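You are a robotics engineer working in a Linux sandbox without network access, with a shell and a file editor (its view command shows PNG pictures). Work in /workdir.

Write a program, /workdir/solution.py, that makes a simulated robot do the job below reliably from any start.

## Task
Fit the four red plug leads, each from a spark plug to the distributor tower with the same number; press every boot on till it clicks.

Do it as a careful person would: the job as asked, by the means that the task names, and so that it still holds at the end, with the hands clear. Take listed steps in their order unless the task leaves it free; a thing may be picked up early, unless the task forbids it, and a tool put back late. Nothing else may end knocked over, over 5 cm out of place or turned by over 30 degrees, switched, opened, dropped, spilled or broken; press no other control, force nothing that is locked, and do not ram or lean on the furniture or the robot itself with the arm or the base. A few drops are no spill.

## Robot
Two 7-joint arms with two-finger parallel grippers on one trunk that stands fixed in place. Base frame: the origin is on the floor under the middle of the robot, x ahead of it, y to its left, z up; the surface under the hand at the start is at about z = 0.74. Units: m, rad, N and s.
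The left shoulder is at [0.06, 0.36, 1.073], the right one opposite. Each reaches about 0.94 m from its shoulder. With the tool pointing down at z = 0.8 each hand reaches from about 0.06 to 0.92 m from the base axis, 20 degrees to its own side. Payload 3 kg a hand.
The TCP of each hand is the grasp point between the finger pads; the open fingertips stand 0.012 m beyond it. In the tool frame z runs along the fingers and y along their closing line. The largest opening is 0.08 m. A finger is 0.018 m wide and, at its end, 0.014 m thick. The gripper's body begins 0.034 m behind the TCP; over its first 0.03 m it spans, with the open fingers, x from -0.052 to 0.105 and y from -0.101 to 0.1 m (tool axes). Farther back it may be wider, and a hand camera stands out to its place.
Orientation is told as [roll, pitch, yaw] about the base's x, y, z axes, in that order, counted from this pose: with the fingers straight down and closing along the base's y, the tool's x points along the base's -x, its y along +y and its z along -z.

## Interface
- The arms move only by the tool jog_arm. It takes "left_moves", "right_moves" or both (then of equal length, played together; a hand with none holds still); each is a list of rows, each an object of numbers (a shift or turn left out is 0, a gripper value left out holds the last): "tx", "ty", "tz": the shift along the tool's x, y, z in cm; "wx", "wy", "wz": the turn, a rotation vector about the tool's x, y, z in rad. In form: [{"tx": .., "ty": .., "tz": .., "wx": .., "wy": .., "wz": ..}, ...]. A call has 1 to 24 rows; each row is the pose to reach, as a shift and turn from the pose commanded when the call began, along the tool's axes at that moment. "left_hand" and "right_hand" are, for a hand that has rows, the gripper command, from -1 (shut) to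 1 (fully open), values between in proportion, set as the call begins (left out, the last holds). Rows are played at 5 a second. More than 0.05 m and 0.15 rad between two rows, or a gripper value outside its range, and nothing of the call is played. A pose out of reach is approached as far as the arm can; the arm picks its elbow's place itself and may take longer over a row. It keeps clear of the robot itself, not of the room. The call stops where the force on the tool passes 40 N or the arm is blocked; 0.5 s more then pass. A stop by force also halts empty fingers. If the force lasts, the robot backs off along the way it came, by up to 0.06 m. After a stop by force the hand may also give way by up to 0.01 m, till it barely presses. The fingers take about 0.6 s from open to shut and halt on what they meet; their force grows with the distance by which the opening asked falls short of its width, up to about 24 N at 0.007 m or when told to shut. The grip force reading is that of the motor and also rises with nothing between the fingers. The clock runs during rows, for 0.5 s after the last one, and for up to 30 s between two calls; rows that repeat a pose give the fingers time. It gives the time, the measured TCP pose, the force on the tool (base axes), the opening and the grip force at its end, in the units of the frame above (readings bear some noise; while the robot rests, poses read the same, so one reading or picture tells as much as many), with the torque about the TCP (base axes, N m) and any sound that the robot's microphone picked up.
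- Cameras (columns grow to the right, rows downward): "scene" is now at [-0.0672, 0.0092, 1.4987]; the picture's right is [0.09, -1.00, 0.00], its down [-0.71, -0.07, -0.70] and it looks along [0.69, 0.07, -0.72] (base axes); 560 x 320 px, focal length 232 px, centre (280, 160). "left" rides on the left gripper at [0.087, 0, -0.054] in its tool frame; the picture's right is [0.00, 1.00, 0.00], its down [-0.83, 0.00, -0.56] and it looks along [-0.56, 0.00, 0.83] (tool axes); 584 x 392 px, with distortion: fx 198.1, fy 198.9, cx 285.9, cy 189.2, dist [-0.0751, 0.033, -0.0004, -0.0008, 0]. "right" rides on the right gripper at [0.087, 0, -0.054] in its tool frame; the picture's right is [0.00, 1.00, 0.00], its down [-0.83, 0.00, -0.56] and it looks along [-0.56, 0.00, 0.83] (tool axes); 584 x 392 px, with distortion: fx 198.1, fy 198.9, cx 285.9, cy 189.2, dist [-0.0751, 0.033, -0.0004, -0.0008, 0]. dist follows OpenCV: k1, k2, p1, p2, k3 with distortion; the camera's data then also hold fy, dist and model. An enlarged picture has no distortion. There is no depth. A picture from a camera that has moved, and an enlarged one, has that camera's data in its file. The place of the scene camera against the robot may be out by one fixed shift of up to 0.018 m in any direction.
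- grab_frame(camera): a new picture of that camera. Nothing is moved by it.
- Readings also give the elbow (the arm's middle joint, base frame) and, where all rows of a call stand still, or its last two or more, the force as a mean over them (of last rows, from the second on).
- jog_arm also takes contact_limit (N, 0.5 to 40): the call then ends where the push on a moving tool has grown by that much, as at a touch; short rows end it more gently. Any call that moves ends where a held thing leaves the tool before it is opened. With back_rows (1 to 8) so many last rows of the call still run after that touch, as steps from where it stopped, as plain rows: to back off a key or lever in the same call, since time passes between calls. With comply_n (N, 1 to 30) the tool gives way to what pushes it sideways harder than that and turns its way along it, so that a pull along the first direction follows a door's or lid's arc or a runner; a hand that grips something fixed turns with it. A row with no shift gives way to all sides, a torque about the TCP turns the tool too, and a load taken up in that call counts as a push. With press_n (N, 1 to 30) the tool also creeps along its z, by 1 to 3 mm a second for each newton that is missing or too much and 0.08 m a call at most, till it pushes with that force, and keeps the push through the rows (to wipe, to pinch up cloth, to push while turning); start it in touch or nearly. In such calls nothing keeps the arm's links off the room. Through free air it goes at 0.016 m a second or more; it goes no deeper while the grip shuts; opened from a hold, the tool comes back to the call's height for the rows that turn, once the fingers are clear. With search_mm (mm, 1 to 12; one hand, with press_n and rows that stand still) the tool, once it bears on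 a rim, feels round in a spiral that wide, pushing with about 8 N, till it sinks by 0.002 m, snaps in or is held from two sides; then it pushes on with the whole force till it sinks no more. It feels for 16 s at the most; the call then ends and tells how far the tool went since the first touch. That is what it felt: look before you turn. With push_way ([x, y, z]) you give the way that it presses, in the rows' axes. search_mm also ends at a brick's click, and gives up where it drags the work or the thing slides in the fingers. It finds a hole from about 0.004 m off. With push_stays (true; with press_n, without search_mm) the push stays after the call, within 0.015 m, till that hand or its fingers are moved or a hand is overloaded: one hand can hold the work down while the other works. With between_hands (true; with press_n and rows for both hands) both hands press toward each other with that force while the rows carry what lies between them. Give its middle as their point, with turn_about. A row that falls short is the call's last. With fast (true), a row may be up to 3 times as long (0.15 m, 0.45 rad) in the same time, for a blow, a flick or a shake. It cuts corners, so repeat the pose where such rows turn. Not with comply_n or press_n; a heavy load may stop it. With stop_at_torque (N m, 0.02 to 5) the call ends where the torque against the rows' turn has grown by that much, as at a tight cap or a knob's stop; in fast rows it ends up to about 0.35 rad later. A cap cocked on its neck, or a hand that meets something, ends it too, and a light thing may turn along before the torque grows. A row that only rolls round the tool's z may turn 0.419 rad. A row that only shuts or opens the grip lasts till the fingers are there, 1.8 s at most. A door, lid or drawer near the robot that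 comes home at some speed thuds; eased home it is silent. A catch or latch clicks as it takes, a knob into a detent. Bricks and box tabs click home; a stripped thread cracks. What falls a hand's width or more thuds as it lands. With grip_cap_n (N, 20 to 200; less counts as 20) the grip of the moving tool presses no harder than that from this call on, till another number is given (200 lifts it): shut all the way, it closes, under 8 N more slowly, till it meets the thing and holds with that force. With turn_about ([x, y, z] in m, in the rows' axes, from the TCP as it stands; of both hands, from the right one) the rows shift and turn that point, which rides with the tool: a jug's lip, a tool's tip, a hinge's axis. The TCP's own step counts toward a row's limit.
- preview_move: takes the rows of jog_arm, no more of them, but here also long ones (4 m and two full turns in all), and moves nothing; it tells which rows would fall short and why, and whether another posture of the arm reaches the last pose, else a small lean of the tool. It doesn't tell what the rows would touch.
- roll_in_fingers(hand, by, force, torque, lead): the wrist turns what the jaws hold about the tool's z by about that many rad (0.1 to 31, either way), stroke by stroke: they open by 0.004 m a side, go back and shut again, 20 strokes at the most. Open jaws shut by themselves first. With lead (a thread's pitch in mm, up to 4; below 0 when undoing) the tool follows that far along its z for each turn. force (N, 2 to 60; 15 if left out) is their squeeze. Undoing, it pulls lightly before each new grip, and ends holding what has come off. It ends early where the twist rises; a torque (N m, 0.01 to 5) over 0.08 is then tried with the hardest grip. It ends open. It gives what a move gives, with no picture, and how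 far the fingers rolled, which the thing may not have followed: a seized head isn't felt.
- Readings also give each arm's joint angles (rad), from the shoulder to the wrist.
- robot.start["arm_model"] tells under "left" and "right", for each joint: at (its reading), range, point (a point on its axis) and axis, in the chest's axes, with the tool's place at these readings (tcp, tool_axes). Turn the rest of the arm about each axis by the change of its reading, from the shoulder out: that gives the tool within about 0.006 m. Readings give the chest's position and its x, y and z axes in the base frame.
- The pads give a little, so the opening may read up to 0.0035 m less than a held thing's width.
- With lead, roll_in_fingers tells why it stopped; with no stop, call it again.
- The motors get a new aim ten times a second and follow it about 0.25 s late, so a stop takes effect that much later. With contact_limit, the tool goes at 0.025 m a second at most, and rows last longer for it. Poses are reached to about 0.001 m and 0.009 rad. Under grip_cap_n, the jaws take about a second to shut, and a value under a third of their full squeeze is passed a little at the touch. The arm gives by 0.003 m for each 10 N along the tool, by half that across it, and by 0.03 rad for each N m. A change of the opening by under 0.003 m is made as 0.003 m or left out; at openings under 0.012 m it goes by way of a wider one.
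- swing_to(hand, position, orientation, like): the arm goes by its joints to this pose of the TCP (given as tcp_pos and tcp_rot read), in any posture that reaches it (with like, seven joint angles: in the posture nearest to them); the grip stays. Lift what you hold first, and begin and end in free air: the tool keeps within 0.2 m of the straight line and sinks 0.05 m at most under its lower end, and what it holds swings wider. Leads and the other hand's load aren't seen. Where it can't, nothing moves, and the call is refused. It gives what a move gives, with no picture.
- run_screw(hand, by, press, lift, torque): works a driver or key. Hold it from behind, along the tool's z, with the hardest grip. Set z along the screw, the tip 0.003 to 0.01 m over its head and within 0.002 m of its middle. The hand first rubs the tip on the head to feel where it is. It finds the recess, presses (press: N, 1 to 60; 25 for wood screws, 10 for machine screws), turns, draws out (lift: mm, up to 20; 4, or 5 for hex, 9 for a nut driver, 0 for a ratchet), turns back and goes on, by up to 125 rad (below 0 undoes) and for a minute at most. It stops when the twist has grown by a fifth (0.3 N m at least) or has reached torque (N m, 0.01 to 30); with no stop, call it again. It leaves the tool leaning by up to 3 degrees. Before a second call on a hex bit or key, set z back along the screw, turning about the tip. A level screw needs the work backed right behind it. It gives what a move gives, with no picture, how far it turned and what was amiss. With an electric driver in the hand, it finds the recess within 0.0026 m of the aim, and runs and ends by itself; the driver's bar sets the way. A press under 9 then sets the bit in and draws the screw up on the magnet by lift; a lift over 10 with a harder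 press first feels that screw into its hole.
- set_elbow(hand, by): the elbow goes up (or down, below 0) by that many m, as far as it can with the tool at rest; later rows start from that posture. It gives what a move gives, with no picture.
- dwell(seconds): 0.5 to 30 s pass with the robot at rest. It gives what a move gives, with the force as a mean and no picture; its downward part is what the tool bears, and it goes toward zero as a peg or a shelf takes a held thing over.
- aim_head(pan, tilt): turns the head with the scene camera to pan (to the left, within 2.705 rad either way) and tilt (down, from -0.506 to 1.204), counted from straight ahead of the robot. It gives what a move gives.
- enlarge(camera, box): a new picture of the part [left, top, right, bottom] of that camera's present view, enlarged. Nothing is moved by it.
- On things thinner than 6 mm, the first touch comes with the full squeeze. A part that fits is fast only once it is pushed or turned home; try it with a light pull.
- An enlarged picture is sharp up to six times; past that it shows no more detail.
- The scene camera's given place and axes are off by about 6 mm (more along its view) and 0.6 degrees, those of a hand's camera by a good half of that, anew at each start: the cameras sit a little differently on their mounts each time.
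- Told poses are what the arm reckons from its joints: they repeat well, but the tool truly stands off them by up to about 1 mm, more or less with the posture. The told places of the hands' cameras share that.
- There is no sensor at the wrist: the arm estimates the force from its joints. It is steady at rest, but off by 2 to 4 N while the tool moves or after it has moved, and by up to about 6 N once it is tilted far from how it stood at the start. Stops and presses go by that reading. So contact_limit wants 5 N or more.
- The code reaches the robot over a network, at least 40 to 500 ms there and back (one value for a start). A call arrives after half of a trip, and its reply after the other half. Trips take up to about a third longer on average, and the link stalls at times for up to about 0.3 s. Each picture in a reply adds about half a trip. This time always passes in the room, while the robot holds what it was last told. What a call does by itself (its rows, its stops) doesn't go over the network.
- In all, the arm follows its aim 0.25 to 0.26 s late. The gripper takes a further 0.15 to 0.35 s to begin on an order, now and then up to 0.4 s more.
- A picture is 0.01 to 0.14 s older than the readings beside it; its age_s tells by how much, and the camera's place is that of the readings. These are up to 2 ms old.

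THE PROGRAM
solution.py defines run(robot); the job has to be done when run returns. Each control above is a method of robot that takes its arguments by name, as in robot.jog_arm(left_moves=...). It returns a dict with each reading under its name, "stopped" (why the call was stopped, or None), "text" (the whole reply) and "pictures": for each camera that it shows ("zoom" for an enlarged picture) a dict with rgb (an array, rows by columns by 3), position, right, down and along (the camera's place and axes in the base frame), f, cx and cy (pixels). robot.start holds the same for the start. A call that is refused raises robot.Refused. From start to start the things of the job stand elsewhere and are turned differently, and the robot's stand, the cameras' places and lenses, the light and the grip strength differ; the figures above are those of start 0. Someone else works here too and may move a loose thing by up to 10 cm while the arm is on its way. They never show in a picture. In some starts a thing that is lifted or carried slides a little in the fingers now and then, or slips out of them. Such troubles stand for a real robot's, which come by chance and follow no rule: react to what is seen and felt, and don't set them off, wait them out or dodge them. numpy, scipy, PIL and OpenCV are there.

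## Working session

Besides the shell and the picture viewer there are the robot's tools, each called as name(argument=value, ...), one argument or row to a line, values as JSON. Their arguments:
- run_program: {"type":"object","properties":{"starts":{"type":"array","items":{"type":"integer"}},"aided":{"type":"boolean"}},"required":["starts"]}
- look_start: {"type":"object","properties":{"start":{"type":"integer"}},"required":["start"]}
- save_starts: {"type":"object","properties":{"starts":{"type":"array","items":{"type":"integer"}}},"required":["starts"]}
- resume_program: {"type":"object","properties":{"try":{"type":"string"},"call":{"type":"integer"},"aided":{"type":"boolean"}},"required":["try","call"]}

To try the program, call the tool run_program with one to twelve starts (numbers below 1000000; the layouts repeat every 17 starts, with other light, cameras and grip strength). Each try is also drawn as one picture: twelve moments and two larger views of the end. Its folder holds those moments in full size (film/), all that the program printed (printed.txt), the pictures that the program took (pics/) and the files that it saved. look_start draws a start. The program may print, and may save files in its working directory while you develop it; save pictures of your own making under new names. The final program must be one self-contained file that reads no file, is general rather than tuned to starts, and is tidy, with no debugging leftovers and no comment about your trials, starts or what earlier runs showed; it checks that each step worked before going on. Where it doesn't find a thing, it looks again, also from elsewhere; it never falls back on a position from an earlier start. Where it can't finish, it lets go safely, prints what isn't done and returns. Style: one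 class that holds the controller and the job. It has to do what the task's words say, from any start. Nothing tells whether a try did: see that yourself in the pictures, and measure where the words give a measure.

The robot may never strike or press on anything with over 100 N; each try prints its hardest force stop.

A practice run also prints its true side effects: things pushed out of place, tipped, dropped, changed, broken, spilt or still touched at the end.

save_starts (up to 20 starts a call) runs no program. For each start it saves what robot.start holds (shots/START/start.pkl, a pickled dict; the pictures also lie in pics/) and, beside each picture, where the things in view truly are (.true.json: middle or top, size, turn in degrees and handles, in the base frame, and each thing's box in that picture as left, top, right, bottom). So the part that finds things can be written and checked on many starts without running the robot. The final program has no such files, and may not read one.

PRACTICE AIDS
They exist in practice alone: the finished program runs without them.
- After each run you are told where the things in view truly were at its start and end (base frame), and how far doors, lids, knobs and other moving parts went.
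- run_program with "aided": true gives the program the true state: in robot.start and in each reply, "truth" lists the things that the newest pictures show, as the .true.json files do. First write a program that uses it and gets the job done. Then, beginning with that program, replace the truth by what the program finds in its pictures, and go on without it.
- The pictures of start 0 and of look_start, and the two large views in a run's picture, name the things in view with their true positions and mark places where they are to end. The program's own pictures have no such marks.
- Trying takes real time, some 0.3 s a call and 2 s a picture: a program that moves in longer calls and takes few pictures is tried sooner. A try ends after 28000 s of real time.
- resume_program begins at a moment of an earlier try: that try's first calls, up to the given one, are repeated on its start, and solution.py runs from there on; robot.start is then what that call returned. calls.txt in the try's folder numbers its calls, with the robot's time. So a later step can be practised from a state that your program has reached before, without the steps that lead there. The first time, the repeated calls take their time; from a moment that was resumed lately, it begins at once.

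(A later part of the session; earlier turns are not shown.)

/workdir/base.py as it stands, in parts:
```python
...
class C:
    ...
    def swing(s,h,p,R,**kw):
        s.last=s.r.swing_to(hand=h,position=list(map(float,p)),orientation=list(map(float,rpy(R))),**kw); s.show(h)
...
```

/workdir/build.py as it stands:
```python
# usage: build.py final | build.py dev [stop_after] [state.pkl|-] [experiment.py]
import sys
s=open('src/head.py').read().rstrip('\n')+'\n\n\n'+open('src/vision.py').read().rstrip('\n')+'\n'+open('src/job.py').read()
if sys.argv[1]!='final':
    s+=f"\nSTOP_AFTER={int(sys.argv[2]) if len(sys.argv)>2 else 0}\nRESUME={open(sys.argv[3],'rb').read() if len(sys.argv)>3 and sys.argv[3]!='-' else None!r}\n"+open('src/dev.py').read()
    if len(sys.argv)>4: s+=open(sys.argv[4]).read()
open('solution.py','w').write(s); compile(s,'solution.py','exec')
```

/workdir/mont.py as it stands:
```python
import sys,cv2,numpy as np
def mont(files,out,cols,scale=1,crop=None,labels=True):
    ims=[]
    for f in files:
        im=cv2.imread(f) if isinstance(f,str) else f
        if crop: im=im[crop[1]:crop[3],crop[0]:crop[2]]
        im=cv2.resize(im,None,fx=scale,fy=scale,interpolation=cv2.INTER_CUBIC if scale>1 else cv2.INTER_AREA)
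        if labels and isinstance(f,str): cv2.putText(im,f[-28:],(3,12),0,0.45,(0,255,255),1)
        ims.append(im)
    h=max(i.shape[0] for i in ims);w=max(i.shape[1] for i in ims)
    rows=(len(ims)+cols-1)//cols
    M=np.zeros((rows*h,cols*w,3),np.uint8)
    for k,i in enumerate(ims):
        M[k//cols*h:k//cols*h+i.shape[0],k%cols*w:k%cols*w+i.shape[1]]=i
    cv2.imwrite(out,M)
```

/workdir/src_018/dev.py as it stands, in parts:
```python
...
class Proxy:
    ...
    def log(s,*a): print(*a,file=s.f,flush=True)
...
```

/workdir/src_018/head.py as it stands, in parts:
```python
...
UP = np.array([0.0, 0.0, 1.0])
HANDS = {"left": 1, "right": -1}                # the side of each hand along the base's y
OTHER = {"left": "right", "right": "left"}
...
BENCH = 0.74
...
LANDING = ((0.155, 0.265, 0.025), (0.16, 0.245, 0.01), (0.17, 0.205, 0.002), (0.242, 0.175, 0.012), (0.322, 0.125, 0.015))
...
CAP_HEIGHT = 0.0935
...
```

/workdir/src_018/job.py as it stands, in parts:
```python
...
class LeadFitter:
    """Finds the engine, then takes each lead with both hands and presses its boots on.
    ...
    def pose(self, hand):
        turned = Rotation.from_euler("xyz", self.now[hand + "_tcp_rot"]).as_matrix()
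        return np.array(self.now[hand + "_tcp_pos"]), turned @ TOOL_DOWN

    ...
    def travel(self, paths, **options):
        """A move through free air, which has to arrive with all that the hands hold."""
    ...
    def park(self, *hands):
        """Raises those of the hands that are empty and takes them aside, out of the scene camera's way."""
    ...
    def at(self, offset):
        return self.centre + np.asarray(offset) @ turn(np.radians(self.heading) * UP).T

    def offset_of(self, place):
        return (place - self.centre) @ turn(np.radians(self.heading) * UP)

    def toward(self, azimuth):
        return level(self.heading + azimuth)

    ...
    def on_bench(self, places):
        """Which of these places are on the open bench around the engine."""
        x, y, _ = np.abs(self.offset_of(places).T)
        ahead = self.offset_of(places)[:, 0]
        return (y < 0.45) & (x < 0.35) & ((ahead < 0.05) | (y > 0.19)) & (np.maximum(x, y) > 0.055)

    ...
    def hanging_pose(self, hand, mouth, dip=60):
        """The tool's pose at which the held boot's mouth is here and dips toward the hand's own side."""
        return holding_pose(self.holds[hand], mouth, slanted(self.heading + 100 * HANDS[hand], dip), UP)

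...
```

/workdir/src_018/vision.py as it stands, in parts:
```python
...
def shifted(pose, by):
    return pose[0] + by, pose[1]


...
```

```bash
cd /workdir; cat exp/hang.py; cat exp/hang_an.py; cat sm.sh lg.sh pk.py; ls exp runs | head -120
```

```text
def boots_true(self):
    T=self.robot.r.grab_frame(camera='scene')['truth']
    return T
def work(self):
    holder,=self.holds; side=HANDS[holder]; hold=self.holds[holder]
    outward=self.toward(105*side); sideways=np.cross(UP,outward)
    spot=self.at([-0.12,-0.24*side,-CAP_HEIGHT])
    first=True
    def report(tag):
        nonlocal first
        T=boots_true(self)
        if first: self.robot.log(T); first=False
        p=self.pose(holder)[0]
        things=T['things'] if isinstance(T,dict) and 'things' in T else T
        pickle.dump((T,p,spot,outward),open(f'T_{tag}.pkl','wb'))
    for dip in (45,30,60):
        out=slanted(bearing(outward),dip)
        def pose(away,height):
            axes=tool_frame(out,UP,lean_of(hold)); return spot+away*outward+height*UP,axes
        self.travel({holder:[shifted(self.pose(holder),0.06*UP),pose(0.3,0.32),pose(0.15,0.33)]},pace=0.03)
        for k in range(3): report(f'{dip:02d}_hang{k}')
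        for k,(a,h) in enumerate(((0.15,0.28),(0.17,0.245),(0.26,0.2),(0.3,0.17),(0.34,0.15),(0.37,0.13))):
            self.travel({holder:[pose(a,h)]},pace=0.015); report(f'{dip:02d}_land{k}')
LeadFitter.work=work
import sys,glob,pickle,numpy as np
np.set_printoptions(precision=3,suppress=True)
for d in sorted(glob.glob('runs/'+sys.argv[1]+'*')):
  print(d)
  for f in sorted(glob.glob(d+'/T_*.pkl')):
    T,p,spot,o=pickle.load(open(f,'rb')); T=T['things'] if isinstance(T,dict) else T
    s=np.cross([0,0,1],o); A=np.array([o,s,[0,0,1]])
    B=[(A@(np.array(t['centre'])-spot),t.get('tilt')) for t in T if t['name']=='lead boot' and t['centre'][2]>0.7525 and np.linalg.norm(np.array(t['centre'])-p)>0.05 and (A@(np.array(t['centre'])-spot))[2]<0.11]
    print(f.split('/')[-1],'tcp',A@(p-spot),B)
#!/bin/bash
# summary of setbacks per run
for d in runs/$1*; do echo "$d: $(grep -c '== advance' $d/log.txt) steps, presses $(grep -c '## push_home' $d/log.txt), laydowns $(grep -c '## lay_down' $d/log.txt), pops $(grep -c 'heard:.*pop' $d/log.txt), thuds $(grep -c 'heard:.*thud' $d/log.txt), minlean $(grep -o 'lean [0-9.-]* cpu' $d/log.txt | awk '{print $2}' | sort -n | head -1)"; grep -E '!! (take_boot|take_far_boot|fit_lead|pull_off|lay_down)' $d/log.txt | cut -c1-130; done
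#!/bin/bash
# lg.sh run pattern before after
grep -v -e enlarge -e '## survey' runs/$1*/log.txt | sed -e "s/\['stops so far[^]]*\]//; s/, 'stops so far[^]]*\]/]/; s/(the readings are from after the stop); the commanded pose is now the measured one//; s/the force on the tool changed by as much.*/CONTACT/" | grep -B${3:-5} -A${4:-2} -E "$2" | cut -c1-${5:-230}
# pk.py run kind [cols scale slice] : montage of the zoom pictures taken just before a logged event
import sys,glob,re
from mont import *
def pics(run,kind):
    out=[]
    for d in sorted(glob.glob('runs/'+run+'*')):
        z=sorted(glob.glob(d+'/pics/*_zoom.png')); L=open(d+'/log.txt').read().split('\n')
        n=sum(' enlarge ' in l for l in L); z=z[len(z)-n:]; k=-1
        for l in L:
            if ' enlarge ' in l: k+=1
            elif re.search(kind,l) and k>=0 and (not out or out[-1]!=z[k]): out.append(z[k])
    return out
if __name__=='__main__':
    f=pics(sys.argv[1],sys.argv[2])
    if len(sys.argv)>5: f=eval('f['+sys.argv[5]+']')
    print(len(f)); mont(f,'v/a.png',int(sys.argv[3]),float(sys.argv[4]))
exp:
hang.py
hang_an.py
reach.py

runs:
002_start0
003_start1
003_start2
003_start3
003_start4
003_start5
003_start6
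003_start7
003_start8
004_start0
005_start0
006_start0
007_start0
008_start12
008_start2
008_start6
009_start13
009_start5
010_start13
011_start13
011_start5
011_start6
012_start5
013_start5
014_start11
014_start15
014_start5
014_start6
015_start11
016_start6
017_start6
018_start101
018_start102
018_start103
018_start104
018_start105
018_start106
```

```bash
cd /workdir && python3 exp/hang_an.py 016; python3 exp/hang_an.py 017; ls runs/017_start6 | head -30; ./sm.sh 018
```

```text
runs/016_start6
runs/017_start6
calls.txt
film
film.png
log.txt
pics
printed.txt
solution.py
state000.pkl
state026.pkl
runs/018_start101: 16 steps, presses 8, laydowns 1, pops 0, thuds 0, minlean 40.0
  !! take_far_boot RuntimeError('the free boot of the lead does not stand as it should')
  !! take_far_boot RuntimeError('the free boot of the lead does not stand as it should')
runs/018_start102: 22 steps, presses 8, laydowns 3, pops 0, thuds 0, minlean 42.9
  !! take_far_boot RuntimeError('the free boot of the lead does not stand as it should')
  !! take_far_boot RuntimeError('the free boot of the lead does not stand as it should')
  !! take_far_boot RuntimeError('the free boot of the lead does not stand as it should')
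  !! fit_lead RuntimeError('a post is out of reach')
runs/018_start103: 18 steps, presses 8, laydowns 1, pops 0, thuds 0, minlean 39.6
  !! take_far_boot RuntimeError('the free boot of the lead does not stand as it should')
  !! take_far_boot RuntimeError('the free boot of the lead does not stand as it should')
  !! take_far_boot RuntimeError('the free boot of the lead does not stand as it should')
  !! take_far_boot RuntimeError('the free boot of the lead does not stand as it should')
runs/018_start104: 19 steps, presses 8, laydowns 1, pops 0, thuds 0, minlean 38.7
  !! take_far_boot RuntimeError('the free boot of the lead does not stand as it should')
  !! take_far_boot RuntimeError('the free boot of the lead does not stand as it should')
  !! take_far_boot RuntimeError('the free boot of the lead does not stand as it should')
  !! take_far_boot RuntimeError('the free boot of the lead does not stand as it should')
  !! take_far_boot RuntimeError('the free boot of the lead does not stand as it should')
runs/018_start105: 22 steps, presses 8, laydowns 3, pops 0, thuds 0, minlean 32.5
  !! take_far_boot RuntimeError('the free boot of the lead does not stand as it should')
  !! fit_lead RuntimeError('a post is out of reach')
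  !! take_far_boot RuntimeError('the free boot of the lead does not stand as it should')
  !! fit_lead RuntimeError('a post is out of reach')
runs/018_start106: 18 steps, presses 8, laydowns 2, pops 0, thuds 0, minlean 35.0
  !! take_far_boot RuntimeError('the free boot of the lead does not stand as it should')
  !! take_far_boot RuntimeError('the free boot of the lead does not stand as it should')
```

```bash
cd /workdir && for d in runs/018*; do echo $d; grep -E '== advance|## choose_landing|!! find_slanted|## take_far_boot|## find_slanted' $d/log.txt | cut -c1-200; done | head -150
```

```text
runs/018_start101
== advance (2, 4) at call 13
== advance (2, 4) at call 20
  ## choose_landing [-1] -> [ 0.582  -0.2599  0.74  ]  cpu 0.0
  ## find_slanted [] -> {mouth=[ 0.5744 -0.2605  0.7458] out=[ 0.1052 -0.7008 -0.7056] floor=0.7400 share=1.0000}  cpu 0.8
  ## find_slanted [] -> {mouth=[ 0.5716 -0.2591  0.7468] out=[ 0.091  -0.7072 -0.7011] floor=0.7400 share=1.0000}  cpu 1.8
  ## take_far_boot [left] -> None  cpu 3.8
== advance (2, 4) at call 33
== advance (3, 5) at call 60
== advance (3, 5) at call 66
  ## choose_landing [1] -> [0.5412 0.08   0.74  ]  cpu 0.0
  ## find_slanted [] -> {mouth=[0.5131 0.0799 0.7449] out=[ 0.1448  0.661  -0.7363] floor=0.7400 share=1.0000}  cpu 0.4
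  ## find_slanted [] -> {mouth=[0.5109 0.0798 0.7474] out=[ 0.1193  0.6766 -0.7266] floor=0.7400 share=1.0000}  cpu 0.6
  ## take_far_boot [right] -> None  cpu 1.9
== advance (3, 5) at call 79
== advance (1, 7) at call 107
== advance (1, 7) at call 113
  ## choose_landing [-1] -> [ 0.5719 -0.1999  0.74  ]  cpu 0.0
  !! find_slanted RuntimeError('the free boot of the lead does not stand as it should')
== advance (1, 7) at call 121
  ## choose_landing [-1] -> [ 0.5718 -0.1599  0.74  ]  cpu 0.0
  ## find_slanted [] -> {mouth=[ 0.6512 -0.2181  0.7479] out=[ 0.5328 -0.6879 -0.493 ] floor=0.7400 share=0.8687}  cpu 0.3
  !! find_slanted RuntimeError('the free boot of the lead does not stand as it should')
== advance (1, 7) at call 131
  ## choose_landing [-1] -> [ 0.572  -0.2399  0.74  ]  cpu 0.0
  ## find_slanted [] -> {mouth=[ 0.5713 -0.2457  0.7461] out=[ 0.1358 -0.7436 -0.6547] floor=0.7400 share=1.0000}  cpu 0.3
  ## find_slanted [] -> {mouth=[ 0.5683 -0.2444  0.7474] out=[ 0.1231 -0.7504 -0.6494] floor=0.7400 share=1.0000}  cpu 0.7
  ## take_far_boot [left] -> None  cpu 1.4
== advance (1, 7) at call 145
== advance (0, 6) at call 171
== advance (0, 6) at call 177
  ## choose_landing [-1] -> [ 0.5719 -0.1999  0.74  ]  cpu 0.0
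  ## find_slanted [] -> {mouth=[ 0.5536 -0.2121  0.746 ] out=[ 0.0719 -0.7311 -0.6785] floor=0.7400 share=1.0000}  cpu 0.2
  ## find_slanted [] -> {mouth=[ 0.5509 -0.2107  0.7471] out=[ 0.042  -0.7458 -0.6648] floor=0.7400 share=1.0000}  cpu 0.4
  ## take_far_boot [left] -> None  cpu 0.8
== advance (0, 6) at call 190
== advance (0, 6) at call 193
  ## choose_landing [1] -> [0.571  0.1601 0.74  ]  cpu 0.0
  ## find_slanted [] -> {mouth=[0.5605 0.1547 0.7442] out=[ 0.1455  0.5756 -0.8047] floor=0.7400 share=1.0000}  cpu 0.2
  ## find_slanted [] -> {mouth=[0.5561 0.15   0.7479] out=[ 0.1191  0.5873 -0.8006] floor=0.7400 share=0.9697}  cpu 0.6
  ## take_far_boot [right] -> None  cpu 1.1
== advance (0, 6) at call 207
runs/018_start102
== advance (2, 4) at call 13
== advance (2, 4) at call 20
  ## choose_landing [-1] -> [ 0.4713 -0.1499  0.74  ]  cpu 0.0
  !! find_slanted RuntimeError('the free boot of the lead does not stand as it should')
== advance (2, 4) at call 28
  ## choose_landing [-1] -> [ 0.5115 -0.05    0.74  ]  cpu 0.0
  !! find_slanted RuntimeError('the free boot of the lead does not stand as it should')
== advance (2, 4) at call 36
  ## choose_landing [-1] -> [ 0.4813 -0.1899  0.74  ]  cpu 0.1
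  !! find_slanted RuntimeError('the free boot of the lead does not stand as it should')
== advance (2, 4) at call 44
  ## choose_landing [-1] -> [ 0.4714 -0.1099  0.74  ]  cpu 0.0
  ## find_slanted [] -> {mouth=[ 0.4694 -0.1119  0.7459] out=[ 0.1285 -0.7085 -0.6939] floor=0.7400 share=1.0000}  cpu 0.3
  ## find_slanted [] -> {mouth=[ 0.4679 -0.1118  0.7466] out=[ 0.1136 -0.7182 -0.6865] floor=0.7400 share=1.0000}  cpu 0.6
  ## take_far_boot [left] -> None  cpu 2.0
== advance (2, 4) at call 57
== advance (3, 5) at call 84
== advance (3, 5) at call 90
  ## choose_landing [1] -> [0.522 0.21  0.74 ]  cpu 0.0
  ## find_slanted [] -> {mouth=[0.5571 0.195  0.7451] out=[ 0.3488  0.5835 -0.7334] floor=0.7400 share=0.9899}  cpu 0.5
  ## find_slanted [] -> {mouth=[0.5548 0.1938 0.7463] out=[ 0.3378  0.5911 -0.7324] floor=0.7400 share=0.9949}  cpu 1.2
  ## take_far_boot [right] -> None  cpu 2.6
== advance (3, 5) at call 103
== advance (3, 5) at call 116
== advance (3, 5) at call 119
  ## choose_landing [1] -> [0.5219 0.17   0.74  ]  cpu 0.0
  ## find_slanted [] -> {mouth=[0.5244 0.1714 0.7456] out=[ 0.1664  0.6985 -0.696 ] floor=0.7400 share=1.0000}  cpu 0.5
  ## find_slanted [] -> {mouth=[0.5218 0.1704 0.7472] out=[ 0.1518  0.7075 -0.6903] floor=0.7400 share=0.9949}  cpu 0.6
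  ## take_far_boot [right] -> None  cpu 2.0
== advance (3, 5) at call 134
== advance (1, 7) at call 163
== advance (1, 7) at call 169
  ## choose_landing [-1] -> [ 0.5213 -0.15    0.74  ]  cpu 0.0
  ## find_slanted [] -> {mouth=[ 0.4299 -0.1431  0.7454] out=[-0.2127 -0.6455 -0.7336] floor=0.7400 share=1.0000}  cpu 0.2
  ## find_slanted [] -> {mouth=[ 0.4286 -0.1426  0.7461] out=[-0.2402 -0.6528 -0.7185] floor=0.7400 share=1.0000}  cpu 0.7
  ## take_far_boot [left] -> None  cpu 1.4
== advance (1, 7) at call 182
== advance (1, 7) at call 185
  ## choose_landing [1] -> [0.522 0.21  0.74 ]  cpu 0.0
  ## find_slanted [] -> {mouth=[0.536  0.2029 0.7446] out=[ 0.1506  0.5903 -0.793 ] floor=0.7400 share=1.0000}  cpu 0.3
  ## find_slanted [] -> {mouth=[0.5334 0.2017 0.7462] out=[ 0.1345  0.5976 -0.7905] floor=0.7400 share=1.0000}  cpu 0.7
  ## take_far_boot [right] -> None  cpu 1.5
== advance (1, 7) at call 199
== advance (0, 6) at call 226
== advance (0, 6) at call 232
  ## choose_landing [1] -> [0.522 0.21  0.74 ]  cpu 0.0
  ## find_slanted [] -> {mouth=[0.4955 0.2103 0.7454] out=[ 0.0602  0.6769 -0.7336] floor=0.7400 share=1.0000}  cpu 0.2
  ## find_slanted [] -> {mouth=[0.4932 0.209  0.7465] out=[ 0.0351  0.6889 -0.724 ] floor=0.7400 share=1.0000}  cpu 0.6
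  ## take_far_boot [right] -> None  cpu 1.1
== advance (0, 6) at call 245
== advance (0, 6) at call 249
  ## choose_landing [-1] -> [ 0.5213 -0.15    0.74  ]  cpu 0.0
  ## find_slanted [] -> {mouth=[ 0.5196 -0.1401  0.7437] out=[ 0.1332 -0.5289 -0.8381] floor=0.7400 share=0.9899}  cpu 0.2
  ## find_slanted [] -> {mouth=[ 0.518  -0.1393  0.7445] out=[ 0.122  -0.5335 -0.837 ] floor=0.7400 share=0.9949}  cpu 0.6
  ## take_far_boot [left] -> None  cpu 1.1
== advance (0, 6) at call 263
runs/018_start103
== advance (2, 4) at call 12
== advance (2, 4) at call 19
  ## choose_landing [1] -> [0.5214 0.2208 0.74  ]  cpu 0.0
  !! find_slanted RuntimeError('the free boot of the lead does not stand as it should')
== advance (2, 4) at call 27
  ## choose_landing [1] -> [0.5213 0.1808 0.74  ]  cpu 0.0
  !! find_slanted RuntimeError('the free boot of the lead does not stand as it should')
== advance (2, 4) at call 35
  ## choose_landing [1] -> [0.521  0.0608 0.74  ]  cpu 0.0
  ## find_slanted [] -> {mouth=[0.5237 0.0594 0.7453] out=[ 0.2421  0.6669 -0.7047] floor=0.7400 share=1.0000}  cpu 0.4
  ## find_slanted [] -> {mouth=[0.5222 0.0587 0.7473] out=[ 0.1608  0.7328 -0.6612] floor=0.7400 share=0.9293}  cpu 0.6
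  ## take_far_boot [right] -> None  cpu 2.2
== advance (2, 4) at call 48
== advance (3, 5) at call 78
== advance (3, 5) at call 84
  ## choose_landing [-1] -> [ 0.5704 -0.2393  0.74  ]  cpu 0.0
  ## find_slanted [] -> {mouth=[ 0.5343 -0.2369  0.7452] out=[-0.0734 -0.6589 -0.7487] floor=0.7400 share=1.0000}  cpu 0.3
  ## find_slanted [] -> {mouth=[ 0.5329 -0.2359  0.7456] out=[-0.0957 -0.6651 -0.7406] floor=0.7400 share=1.0000}  cpu 0.7
  ## take_far_boot [left] -> None  cpu 2.0
== advance (3, 5) at call 97
== advance (1, 7) at call 125
== advance (1, 7) at call 131
  ## choose_landing [-1] -> [ 0.5605 -0.1993  0.74  ]  cpu 0.0
  !! find_slanted RuntimeError('the free boot of the lead does not stand as it should')
== advance (1, 7) at call 139
  ## choose_landing [-1] -> [ 0.5704 -0.2393  0.74  ]  cpu 0.0
  ## find_slanted [] -> {mouth=[ 0.5696 -0.2458  0.746 ] out=[ 0.1288 -0.726  -0.6756] floor=0.7400 share=1.0000}  cpu 0.3
  ## find_slanted [] -> {mouth=[ 0.5676 -0.245   0.747 ] out=[ 0.1152 -0.7326 -0.6708] floor=0.7400 share=1.0000}  cpu 0.7
  ## take_far_boot [left] -> None  cpu 1.5
== advance (1, 7) at call 152
== advance (0, 6) at call 179
== advance (0, 6) at call 185
  ## choose_landing [1] -> [0.5712 0.1607 0.74  ]  cpu 0.0
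  !! find_slanted RuntimeError('the free boot of the lead does not stand as it should')
== advance (0, 6) at call 193
  ## choose_landing [1] -> [0.5711 0.1207 0.74  ]  cpu 0.0
  ## find_slanted [] -> {mouth=[0.5885 0.1258 0.7456] out=[ 0.2056  0.7153 -0.6679] floor=0.7400 share=1.0000}  cpu 0.2
  ## find_slanted [] -> {mouth=[0.5854 0.1242 0.7467] out=[ 0.1894  0.7259 -0.6613] floor=0.7400 share=0.9798}  cpu 0.7
  ## take_far_boot [right] -> None  cpu 1.2
== advance (0, 6) at call 206
== advance (0, 6) at call 210
  ## choose_landing [-1] -> [ 0.5705 -0.1993  0.74  ]  cpu 0.0
  ## find_slanted [] -> {mouth=[ 0.5814 -0.1973  0.7448] out=[ 0.1263 -0.6032 -0.7876] floor=0.7400 share=1.0000}  cpu 0.2
  ## find_slanted [] -> {mouth=[ 0.5798 -0.1963  0.746 ] out=[ 0.1121 -0.6095 -0.7848] floor=0.7400 share=1.0000}  cpu 0.7
  ## take_far_boot [left] -> None  cpu 1.2
== advance (0, 6) at call 224
runs/018_start104
== advance (2, 4) at call 12
== advance (2, 4) at call 19
  ## choose_landing [1] -> [0.5315 0.2214 0.74  ]  cpu 0.0
```

```bash
cd /workdir && cat > exp/swing.py <<'EOF'

def far(self,holder,tag):
    L=self.robot.r.grab_frame(camera='scene'); T=L['truth']; T=T['things'] if isinstance(T,dict) else T
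    p=self.pose(holder)[0]; o=self.toward(100*HANDS[holder]); A=np.array([o,self.toward(100*HANDS[holder]-90*HANDS[holder]),UP])
    B=[np.r_[(A@(np.array(t['centre'])-p))[:2],t['centre'][2]-BENCH] for t in T if t['name']=='lead boot' and t['centre'][2]>0.7535 and np.linalg.norm(np.array(t['centre'])-p)>0.05 and self.on_bench(np.array([t['centre']]))[0]]
    self.robot.log('  @@',tag,L.get('clock'),'tcp',np.round(self.offset_of(p),3),[np.round(b,3) for b in B])
def work(self):
    holder,=self.holds
    hand, side, start = OTHER[holder], HANDS[holder], self.pose(holder)
    self.park(hand)
    stops = [max(self.offset_of(start[0])[0], -0.15), 0.32 * side, 0.22], [-0.16, 0.25 * side, 0.2]
    self.travel({holder: [shifted(start, 0.05 * UP)] + [self.hanging_pose(holder, self.at(stop)) for stop in stops]}, pace=0.03)
    for k in range(24): far(self,holder,'hang')
    outward = self.toward(100 * side)
    spot=self.at([-0.14,-0.18*side,-CAP_HEIGHT])
    for beside, above, pace in LANDING:
        self.travel({holder: [self.hanging_pose(holder, spot + beside * outward + above * UP)]}, pace=pace)
        for k in range(3): far(self,holder,f'land {beside}')
    raise KeyboardInterrupt
LeadFitter.work=work
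EOF
python3 build.py dev 0 runs/018_start102/state020.pkl exp/swing.py
```

```text
(no output)
```

resume_program(
  try="018_start102",
  call=20,
  aided=true,
)

```text
start 102: the program ran to its end; ended at 81 s after 45 calls; force stops 0; side effects: ht0 a is still touched; picture: runs/019_start102/film.png
truly, at the start (base frame, m): plug lead middle [0.461, 0.014, 0.745]; lead boot middle [0.436, 0.199, 0.749], turned 8.0 degrees; lead boot middle [0.486, -0.172, 0.749], turned -173.0 degrees; plug lead middle [0.619, 0.106, 0.745]; lead boot middle [0.62, 0.293, 0.749], turned 2.0 degrees; lead boot middle [0.619, -0.081, 0.749], turned 179.0 degrees; plug lead middle [0.547, 0.013, 0.745]; lead boot middle [0.549, 0.2, 0.749], turned 0.0 degrees; lead boot middle [0.544, -0.174, 0.749], turned 178.0 degrees; plug lead middle [0.637, 0.014, 0.749]; lead boot middle [0.633, 0.201, 0.75], turned -169.0 degrees; lead boot middle [0.642, -0.174, 0.749], turned 1.0 degrees; red tape gun middle [0.602, 0.424, 0.769], turned 10.0 degrees; sold label middle [0.808, 0.36, 0.815], turned -90.0 degrees
truly, at the end (base frame, m): plug lead middle [0.493, 0.009, 0.877]; lead boot middle [0.468, 0.155, 0.887], turned -76.0 degrees; lead boot middle [0.515, -0.132, 0.763], turned -85.0 degrees; plug lead middle [0.619, 0.106, 0.745]; lead boot middle [0.62, 0.293, 0.749], turned 2.0 degrees; lead boot middle [0.619, -0.081, 0.749], turned 179.0 degrees; plug lead middle [0.547, 0.013, 0.745]; lead boot middle [0.549, 0.2, 0.75], turned -2.0 degrees; lead boot middle [0.544, -0.174, 0.75], turned -180.0 degrees; plug lead middle [0.637, 0.014, 0.749]; lead boot middle [0.633, 0.201, 0.75], turned -169.0 degrees; lead boot middle [0.642, -0.174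, 0.749], turned 1.0 degrees; caliper pad middle [0.615, -0.495, 0.78], turned -90.0 degrees; caliper pad middle [0.567, -0.495, 0.78], turned -90.0 degrees; pad shim middle [0.665, -0.495, 0.786], turned -90.0 degrees; pad shim middle [0.707, -0.495, 0.786], turned -90.0 degrees
truly, parts that move: shipping carton right wall turns from 90 (shut) to 0 (open) degrees: 2 at the start, 2 to 2 on the way, 2 at the end
```

```bash
cd /workdir && cut -c1-200 runs/019*/log.txt; tail -30 runs/019*/calls.txt | cut -c1-100
```

```text
1 L 46.3 16 [0.5038, 0.2744, 1.0578] [-0.002, -0.26, -1.393] F [1.1, -1.1, 0.0] w 0.018 q [-0.3, -0.3, 0.4, 2.5, 0.5, 1.0, -1.6]  
  @@ hang None tcp [-0.158  0.244  0.224] [array([-0.192, -0.004,  0.107])]
  @@ hang None tcp [-0.158  0.244  0.224] [array([-0.177,  0.023,  0.1  ])]
  @@ hang None tcp [-0.158  0.244  0.224] [array([-0.178,  0.001,  0.1  ])]
  @@ hang None tcp [-0.158  0.244  0.224] [array([-0.188,  0.002,  0.104])]
  @@ hang None tcp [-0.158  0.244  0.224] [array([-0.181,  0.006,  0.101])]
  @@ hang None tcp [-0.158  0.244  0.224] [array([-0.181,  0.006,  0.101])]
  @@ hang None tcp [-0.158  0.244  0.224] [array([-0.181,  0.006,  0.101])]
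  @@ hang None tcp [-0.158  0.244  0.224] [array([-0.181,  0.006,  0.101])]
  @@ hang None tcp [-0.158  0.244  0.224] [array([-0.181,  0.006,  0.101])]
  @@ hang None tcp [-0.158  0.244  0.224] [array([-0.181,  0.006,  0.101])]
  @@ hang None tcp [-0.158  0.244  0.224] [array([-0.181,  0.006,  0.101])]
  @@ hang None tcp [-0.158  0.244  0.224] [array([-0.181,  0.006,  0.101])]
  @@ hang None tcp [-0.158  0.244  0.224] [array([-0.181,  0.006,  0.101])]
  @@ hang None tcp [-0.158  0.244  0.224] [array([-0.181,  0.006,  0.101])]
  @@ hang None tcp [-0.158  0.244  0.224] [array([-0.181,  0.006,  0.101])]
  @@ hang None tcp [-0.158  0.244  0.224] [array([-0.181,  0.006,  0.101])]
  @@ hang None tcp [-0.158  0.244  0.224] [array([-0.181,  0.006,  0.101])]
  @@ hang None tcp [-0.158  0.244  0.224] [array([-0.181,  0.006,  0.101])]
  @@ hang None tcp [-0.158  0.244  0.224] [array([-0.181,  0.006,  0.101])]
  @@ hang None tcp [-0.158  0.244  0.224] [array([-0.181,  0.006,  0.101])]
  @@ hang None tcp [-0.158  0.244  0.224] [array([-0.181,  0.006,  0.101])]
  @@ hang None tcp [-0.158  0.244  0.224] [array([-0.181,  0.006,  0.101])]
  @@ hang None tcp [-0.158  0.244  0.224] [array([-0.181,  0.006,  0.101])]
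  @@ hang None tcp [-0.158  0.244  0.224] [array([-0.181,  0.006,  0.101])]
2 L 62.2 12 [0.4947, -0.0037, 1.0324] [-0.003, -0.266, -1.4] F [1.2, -0.6, 0.9] w 0.018 q [-0.1, 0.0, 0.8, 2.2, 0.2, 0.7, -0.9]  
  @@ land 0.155 None tcp [-0.167 -0.034  0.199] [array([-0.186,  0.003,  0.076])]
  @@ land 0.155 None tcp [-0.167 -0.034  0.199] [array([-0.181,  0.011,  0.073])]
  @@ land 0.155 None tcp [-0.167 -0.034  0.199] [array([-0.184,  0.006,  0.075])]
3 L 65.4 3 [0.4952, 0.0016, 1.0092] [0.002, -0.265, -1.401] F [0.6, -0.1, -0.8] w 0.018 q [-0.1, 0.1, 0.8, 2.3, 0.2, 0.7, -0.9]  
  @@ land 0.16 None tcp [-0.166 -0.028  0.176] [array([-0.179,  0.004,  0.05 ])]
  @@ land 0.16 None tcp [-0.166 -0.028  0.176] [array([-0.182,  0.004,  0.051])]
  @@ land 0.16 None tcp [-0.166 -0.028  0.176] [array([-0.181,  0.004,  0.051])]
4 L 72.0 21 [0.4931, 0.0116, 0.9702] [0.002, -0.255, -1.393] F [0.9, -0.9, 0.1] w 0.018 q [-0.1, 0.1, 0.8, 2.3, 0.2, 0.6, -0.9]  
  @@ land 0.17 None tcp [-0.169 -0.018  0.137] [array([-0.192,  0.003,  0.041])]
  @@ land 0.17 None tcp [-0.169 -0.018  0.137] [array([-0.192,  0.003,  0.041])]
  @@ land 0.17 None tcp [-0.169 -0.018  0.137] [array([-0.192,  0.003,  0.041])]
5 L 75.8 7 [0.4814, 0.0824, 0.9398] [-0.002, -0.267, -1.399] F [0.6, -2.4, 0.4] w 0.018 q [-0.2, 0.0, 0.7, 2.5, 0.4, 0.5, -1.2]  
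  @@ land 0.242 None tcp [-0.18   0.052  0.106] [array([-0.249, -0.005,  0.026])]
  @@ land 0.242 None tcp [-0.18   0.052  0.106] [array([-0.249, -0.005,  0.026])]
  @@ land 0.242 None tcp [-0.18   0.052  0.106] [array([-0.249, -0.005,  0.026])]
6 L 79.6 7 [0.4669, 0.1608, 0.8907] [-0.003, -0.258, -1.4] F [1.1, 0.2, -1.0] w 0.018 q [-0.2, 0.0, 0.7, 2.6, 0.5, 0.4, -1.4]  
  @@ land 0.322 None tcp [-0.195  0.131  0.057] [array([-0.297, -0.003,  0.023])]
  @@ land 0.322 None tcp [-0.195  0.131  0.057] [array([-0.297, -0.003,  0.023])]
  @@ land 0.322 None tcp [-0.195  0.131  0.057] [array([-0.297, -0.003,  0.023])]
36 54.2 s grab_frame
37 54.7 s grab_frame
38 55.2 s grab_frame
39 55.7 s grab_frame
40 56.2 s grab_frame
41 56.8 s grab_frame
42 57.3 s grab_frame
43 57.8 s grab_frame
44 58.3 s grab_frame
45 58.9 s grab_frame
46 62.2 s jog_arm
47 62.6 s grab_frame
48 63.3 s grab_frame
49 63.7 s grab_frame
50 65.4 s jog_arm
51 65.8 s grab_frame
52 66.3 s grab_frame
53 66.8 s grab_frame
54 72.0 s jog_arm
55 72.4 s grab_frame
56 72.9 s grab_frame
57 73.4 s grab_frame
58 75.8 s jog_arm
59 76.2 s grab_frame
60 76.6 s grab_frame
61 77.2 s grab_frame
62 79.6 s jog_arm
63 79.9 s grab_frame
64 80.5 s grab_frame
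65 81.0 s grab_frame
```

```bash
cd /workdir && ./lg.sh 018_start102 'advance \(2, 4\) at call 20' 1 32 200; python3 pk.py 018_start102 '!! find_slanted|## choose_landing' 2 1.3 0:6
```

```text
  ## take_boot [] -> None  cpu 1.7
== advance (2, 4) at call 20
21 L 46.3 16 [0.504, 0.2746, 1.0578] [-0.002, -0.265, -1.395] F [1.1, -0.9, 0.0] w 0.018 q [-0.3, -0.3, 0.4, 2.5, 0.5, 1.0, -1.6]  
  ## choose_landing [-1] -> [ 0.4713 -0.1499  0.74  ]  cpu 0.0
23 L 51.3 12 [0.4455, -0.0039, 1.0308] [-0.003, -0.262, -1.4] F [1.9, -1.5, -0.3] w 0.018 q [-0.1, -0.1, 0.8, 2.3, 0.4, 0.7, -1.0]  
24 L 52.8 3 [0.4444, 0.0019, 1.0099] [-0.004, -0.26, -1.392] F [0.4, 0.7, 0.3] w 0.018 q [-0.1, -0.1, 0.8, 2.4, 0.4, 0.7, -1.0]  
25 L 57.9 21 [0.4444, 0.0113, 0.9696] [0.005, -0.258, -1.403] F [0.7, -1.2, -2.6] w 0.018 q [-0.1, -0.0, 0.8, 2.4, 0.3, 0.5, -1.0]  
26 L 60.3 7 [0.4298, 0.0819, 0.9401] [0.0, -0.26, -1.398] F [2.5, -0.4, 0.1] w 0.018 q [-0.1, -0.1, 0.8, 2.6, 0.6, 0.5, -1.2]  
27 L 62.5 7 [0.4176, 0.1607, 0.8896] [0.0, -0.267, -1.398] F [-0.5, -1.3, -1.9] w 0.018 q [-0.2, -0.1, 0.7, 2.7, 0.8, 0.4, -1.5]  
  !! find_slanted RuntimeError('the free boot of the lead does not stand as it should')
  !! take_far_boot RuntimeError('the free boot of the lead does not stand as it should')
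== advance (2, 4) at call 28
29 L 66.8 14 [0.503, 0.2745, 1.0585] [0.0, -0.26, -1.397] F [1.8, -0.8, -0.4] w 0.018 q [-0.4, -0.3, 0.5, 2.5, 0.5, 1.0, -1.6]  
  ## choose_landing [-1] -> [ 0.5115 -0.05    0.74  ]  cpu 0.0
31 L 71.2 8 [0.4857, 0.0965, 1.031] [0.0, -0.263, -1.398] F [-0.1, 0.8, -1.7] w 0.018 q [-0.2, -0.2, 0.7, 2.4, 0.5, 0.8, -1.2]  
32 L 72.6 3 [0.485, 0.1012, 1.0102] [0.0, -0.263, -1.398] F [0.0, -0.9, -1.4] w 0.018 q [-0.3, -0.2, 0.8, 2.4, 0.5, 0.7, -1.3]  
33 L 77.7 21 [0.4839, 0.1111, 0.97] [0.0, -0.263, -1.396] F [2.1, -0.4, 1.4] w 0.018 q [-0.3, -0.1, 0.8, 2.5, 0.5, 0.6, -1.3]  
34 L 80.0 7 [0.4711, 0.1827, 0.9406] [0.0, -0.263, -1.396] F [-0.7, -0.3, -1.7] w 0.018 q [-0.3, -0.1, 0.7, 2.6, 0.6, 0.6, -1.5]  
35 L 82.2 7 [0.4575, 0.2605, 0.8906] [0.002, -0.255, -1.398] F [0.3, -1.3, 0.6] w 0.018 q [-0.3, -0.1, 0.6, 2.7, 0.6, 0.5, -1.7]  
  !! find_slanted RuntimeError('the free boot of the lead does not stand as it should')
  !! take_far_boot RuntimeError('the free boot of the lead does not stand as it should')
== advance (2, 4) at call 36
37 L 86.5 11 [0.5031, 0.2755, 1.0584] [0.0, -0.265, -1.405] F [1.7, -0.4, -0.2] w 0.018 q [-0.4, -0.3, 0.5, 2.4, 0.5, 1.0, -1.6]  
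  ## choose_landing [-1] -> [ 0.4813 -0.1899  0.74  ]  cpu 0.1
39 L 92.4 13 [0.4573, -0.0438, 1.0304] [-0.003, -0.262, -1.394] F [1.7, 0.6, -0.6] w 0.018 q [-0.2, 0.0, 1.0, 2.2, 0.2, 0.7, -0.8]  
40 L 93.9 3 [0.4547, -0.0387, 1.0109] [-0.002, -0.262, -1.396] F [1.1, 0.0, 0.2] w 0.018 q [-0.2, 0.0, 1.0, 2.3, 0.2, 0.6, -0.8]  
41 L 98.9 21 [0.4528, -0.0285, 0.9702] [-0.002, -0.262, -1.396] F [0.5, -1.3, -0.5] w 0.018 q [-0.2, 0.1, 1.0, 2.3, 0.1, 0.5, -0.7]  
42 L 101.9 7 [0.4409, 0.0418, 0.9402] [0.007, -0.263, -1.4] F [1.1, 0.3, -0.1] w 0.018 q [-0.3, -0.0, 1.0, 2.5, 0.4, 0.5, -1.1]  
43 L 104.1 7 [0.4275, 0.1208, 0.8898] [0.0, -0.263, -1.4] F [-0.8, 0.3, -1.5] w 0.018 q [-0.3, -0.0, 0.9, 2.7, 0.6, 0.3, -1.4]  
  !! find_slanted RuntimeError('the free boot of the lead does not stand as it should')
  !! take_far_boot RuntimeError('the free boot of the lead does not stand as it should')
== advance (2, 4) at call 44
45 L 108.7 15 [0.5037, 0.2736, 1.0585] [-0.002, -0.262, -1.4] F [0.3, -1.2, -0.8] w 0.018 q [-0.5, -0.4, 0.6, 2.4, 0.6, 1.0, -1.6]  
  ## choose_landing [-1] -> [ 0.4714 -0.1099  0.74  ]  cpu 0.0
6
```

View /workdir/v/a.png

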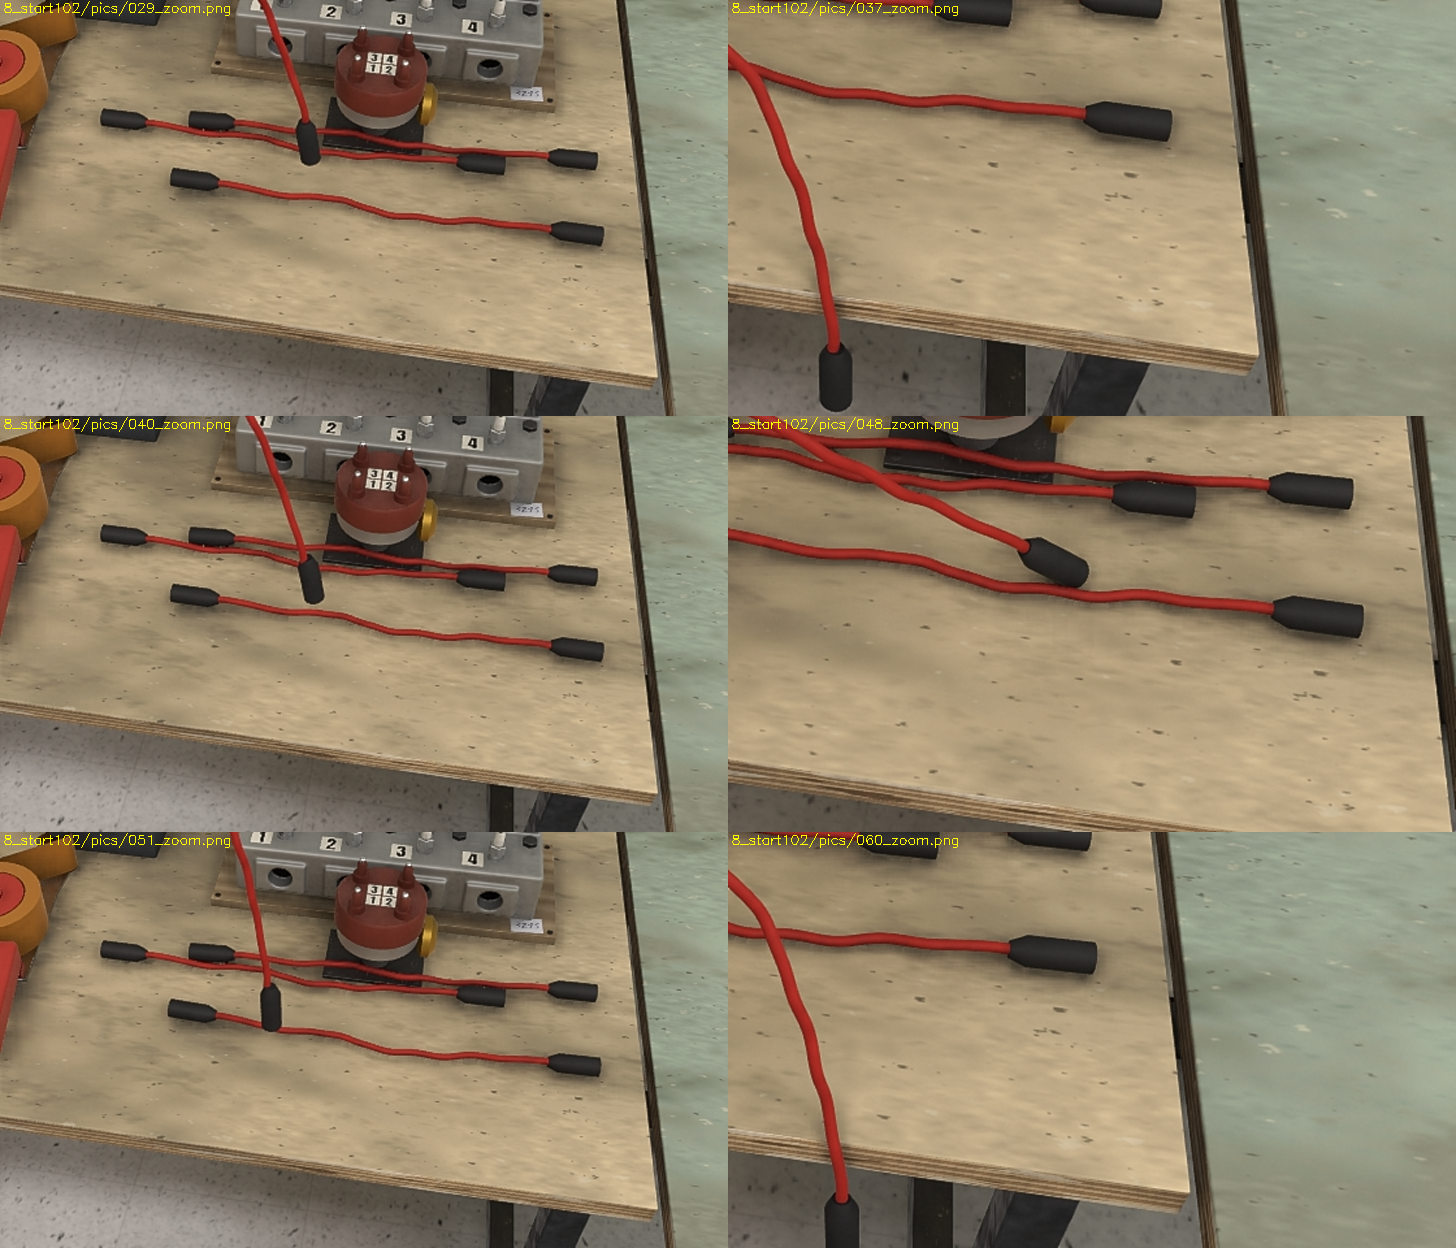

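```bash
cd /workdir && python3 - <<'EOF'
s=open('exp/swing.py').read()
s=s[:s.index('def work')]+'''def work(self):
    holder,=self.holds
    for k in range(8): far(self,holder,'now')
    raise KeyboardInterrupt
LeadFitter.work=work
'''
open('exp/peek.py','w').write(s)
EOF
python3 build.py dev 0 runs/018_start102/state020.pkl exp/peek.py; sed -n 18,32p runs/018_start102/calls.txt | cut -c1-100
```

```text
18 38.3 s jog_arm
19 40.5 s jog_arm
20 42.2 s jog_arm
21 46.3 s jog_arm
22 46.7 s enlarge
23 51.3 s jog_arm
24 52.8 s jog_arm
25 57.9 s jog_arm
26 60.3 s jog_arm
27 62.5 s jog_arm
28 62.8 s enlarge
29 66.8 s jog_arm
30 67.1 s enlarge
31 71.2 s jog_arm
32 72.6 s jog_arm
```

resume_program(
  try="018_start102",
  call=24,
  aided=true,
)

```text
start 102: the program ran to its end; ended at 57 s after 8 calls; force stops 0; side effects: ht0 a is still touched; picture: runs/020_start102/film.png
truly, at the start (base frame, m): plug lead middle [0.461, 0.014, 0.745]; lead boot middle [0.436, 0.199, 0.749], turned 8.0 degrees; lead boot middle [0.486, -0.172, 0.749], turned -173.0 degrees; plug lead middle [0.619, 0.106, 0.745]; lead boot middle [0.62, 0.293, 0.749], turned 2.0 degrees; lead boot middle [0.619, -0.081, 0.749], turned 179.0 degrees; plug lead middle [0.547, 0.013, 0.745]; lead boot middle [0.549, 0.2, 0.749], turned 0.0 degrees; lead boot middle [0.544, -0.174, 0.749], turned 178.0 degrees; plug lead middle [0.637, 0.014, 0.749]; lead boot middle [0.633, 0.201, 0.75], turned -169.0 degrees; lead boot middle [0.642, -0.174, 0.749], turned 1.0 degrees; red tape gun middle [0.602, 0.424, 0.769], turned 10.0 degrees; sold label middle [0.808, 0.36, 0.815], turned -90.0 degrees
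truly, at the end (base frame, m): plug lead middle [0.47, -0.117, 0.959]; lead boot middle [0.446, -0.003, 1.006], turned -76.0 degrees; lead boot middle [0.483, -0.176, 0.792], turned -81.0 degrees; plug lead middle [0.619, 0.106, 0.745]; lead boot middle [0.62, 0.293, 0.749], turned 2.0 degrees; lead boot middle [0.619, -0.081, 0.749], turned 179.0 degrees; plug lead middle [0.547, 0.013, 0.745]; lead boot middle [0.549, 0.2, 0.749], turned 0.0 degrees; lead boot middle [0.544, -0.174, 0.749], turned 178.0 degrees; plug lead middle [0.637, 0.014, 0.749]; lead boot middle [0.633, 0.201, 0.75], turned -169.0 degrees; lead boot middle [0.642, -0.174, 0.749], turned 1.0 degrees; caliper pad middle [0.615, -0.495, 0.78], turned -90.0 degrees; caliper pad middle [0.567, -0.495, 0.78], turned -90.0 degrees; pad shim middle [0.665, -0.495, 0.786], turned -90.0 degrees; pad shim middle [0.707, -0.495, 0.786], turned -90.0 degrees
```

resume_program(
  try="018_start102",
  call=25,
  aided=true,
)

```text
start 102: the program ran to its end; ended at 62 s after 8 calls; force stops 0; side effects: ht0 a is still touched; picture: runs/021_start102/film.png
truly, at the start (base frame, m): plug lead middle [0.461, 0.014, 0.745]; lead boot middle [0.436, 0.199, 0.749], turned 8.0 degrees; lead boot middle [0.486, -0.172, 0.749], turned -173.0 degrees; plug lead middle [0.619, 0.106, 0.745]; lead boot middle [0.62, 0.293, 0.749], turned 2.0 degrees; lead boot middle [0.619, -0.081, 0.749], turned 179.0 degrees; plug lead middle [0.547, 0.013, 0.745]; lead boot middle [0.549, 0.2, 0.749], turned 0.0 degrees; lead boot middle [0.544, -0.174, 0.749], turned 178.0 degrees; plug lead middle [0.637, 0.014, 0.749]; lead boot middle [0.633, 0.201, 0.75], turned -169.0 degrees; lead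 boot middle [0.642, -0.174, 0.749], turned 1.0 degrees; red tape gun middle [0.602, 0.424, 0.769], turned 10.0 degrees; sold label middle [0.808, 0.36, 0.815], turned -90.0 degrees
truly, at the end (base frame, m): plug lead middle [0.432, -0.1, 0.914]; lead boot middle [0.445, 0.006, 0.966], turned -76.0 degrees; lead boot middle [0.395, -0.141, 0.746], turned -109.0 degrees; plug lead middle [0.619, 0.106, 0.745]; lead boot middle [0.62, 0.293, 0.749], turned 2.0 degrees; lead boot middle [0.619, -0.081, 0.749], turned 179.0 degrees; plug lead middle [0.547, 0.013, 0.745]; lead boot middle [0.549, 0.2, 0.749], turned 0.0 degrees; lead boot middle [0.544, -0.174, 0.749], turned 178.0 degrees; plug lead middle [0.637, 0.014, 0.749]; lead boot middle [0.633, 0.201, 0.75], turned -169.0 degrees; lead boot middle [0.642, -0.174, 0.749], turned 1.0 degrees; caliper pad middle [0.615, -0.495, 0.78], turned -90.0 degrees; caliper pad middle [0.567, -0.495, 0.78], turned -90.0 degrees; pad shim middle [0.665, -0.495, 0.786], turned -90.0 degrees; pad shim middle [0.707, -0.495, 0.786], turned -90.0 degrees
```

```bash
cd /workdir && cut -c1-200 runs/020*/log.txt runs/021*/log.txt
```

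```text
  @@ now None tcp [-0.217 -0.028  0.176] [array([-0.181,  0.007,  0.051])]
  @@ now None tcp [-0.217 -0.028  0.176] [array([-0.182,  0.007,  0.052])]
  @@ now None tcp [-0.217 -0.028  0.176] [array([-0.182,  0.007,  0.052])]
  @@ now None tcp [-0.217 -0.028  0.176] [array([-0.182,  0.007,  0.052])]
  @@ now None tcp [-0.217 -0.028  0.176] [array([-0.182,  0.007,  0.052])]
  @@ now None tcp [-0.217 -0.028  0.176] [array([-0.182,  0.007,  0.052])]
  @@ now None tcp [-0.217 -0.028  0.176] [array([-0.182,  0.007,  0.052])]
  @@ now None tcp [-0.217 -0.028  0.176] [array([-0.182,  0.007,  0.052])]
  @@ now None tcp [-0.217 -0.019  0.136] []
  @@ now None tcp [-0.217 -0.019  0.136] []
  @@ now None tcp [-0.217 -0.019  0.136] []
  @@ now None tcp [-0.217 -0.019  0.136] []
  @@ now None tcp [-0.217 -0.019  0.136] []
  @@ now None tcp [-0.217 -0.019  0.136] []
  @@ now None tcp [-0.217 -0.019  0.136] []
  @@ now None tcp [-0.217 -0.019  0.136] []
```

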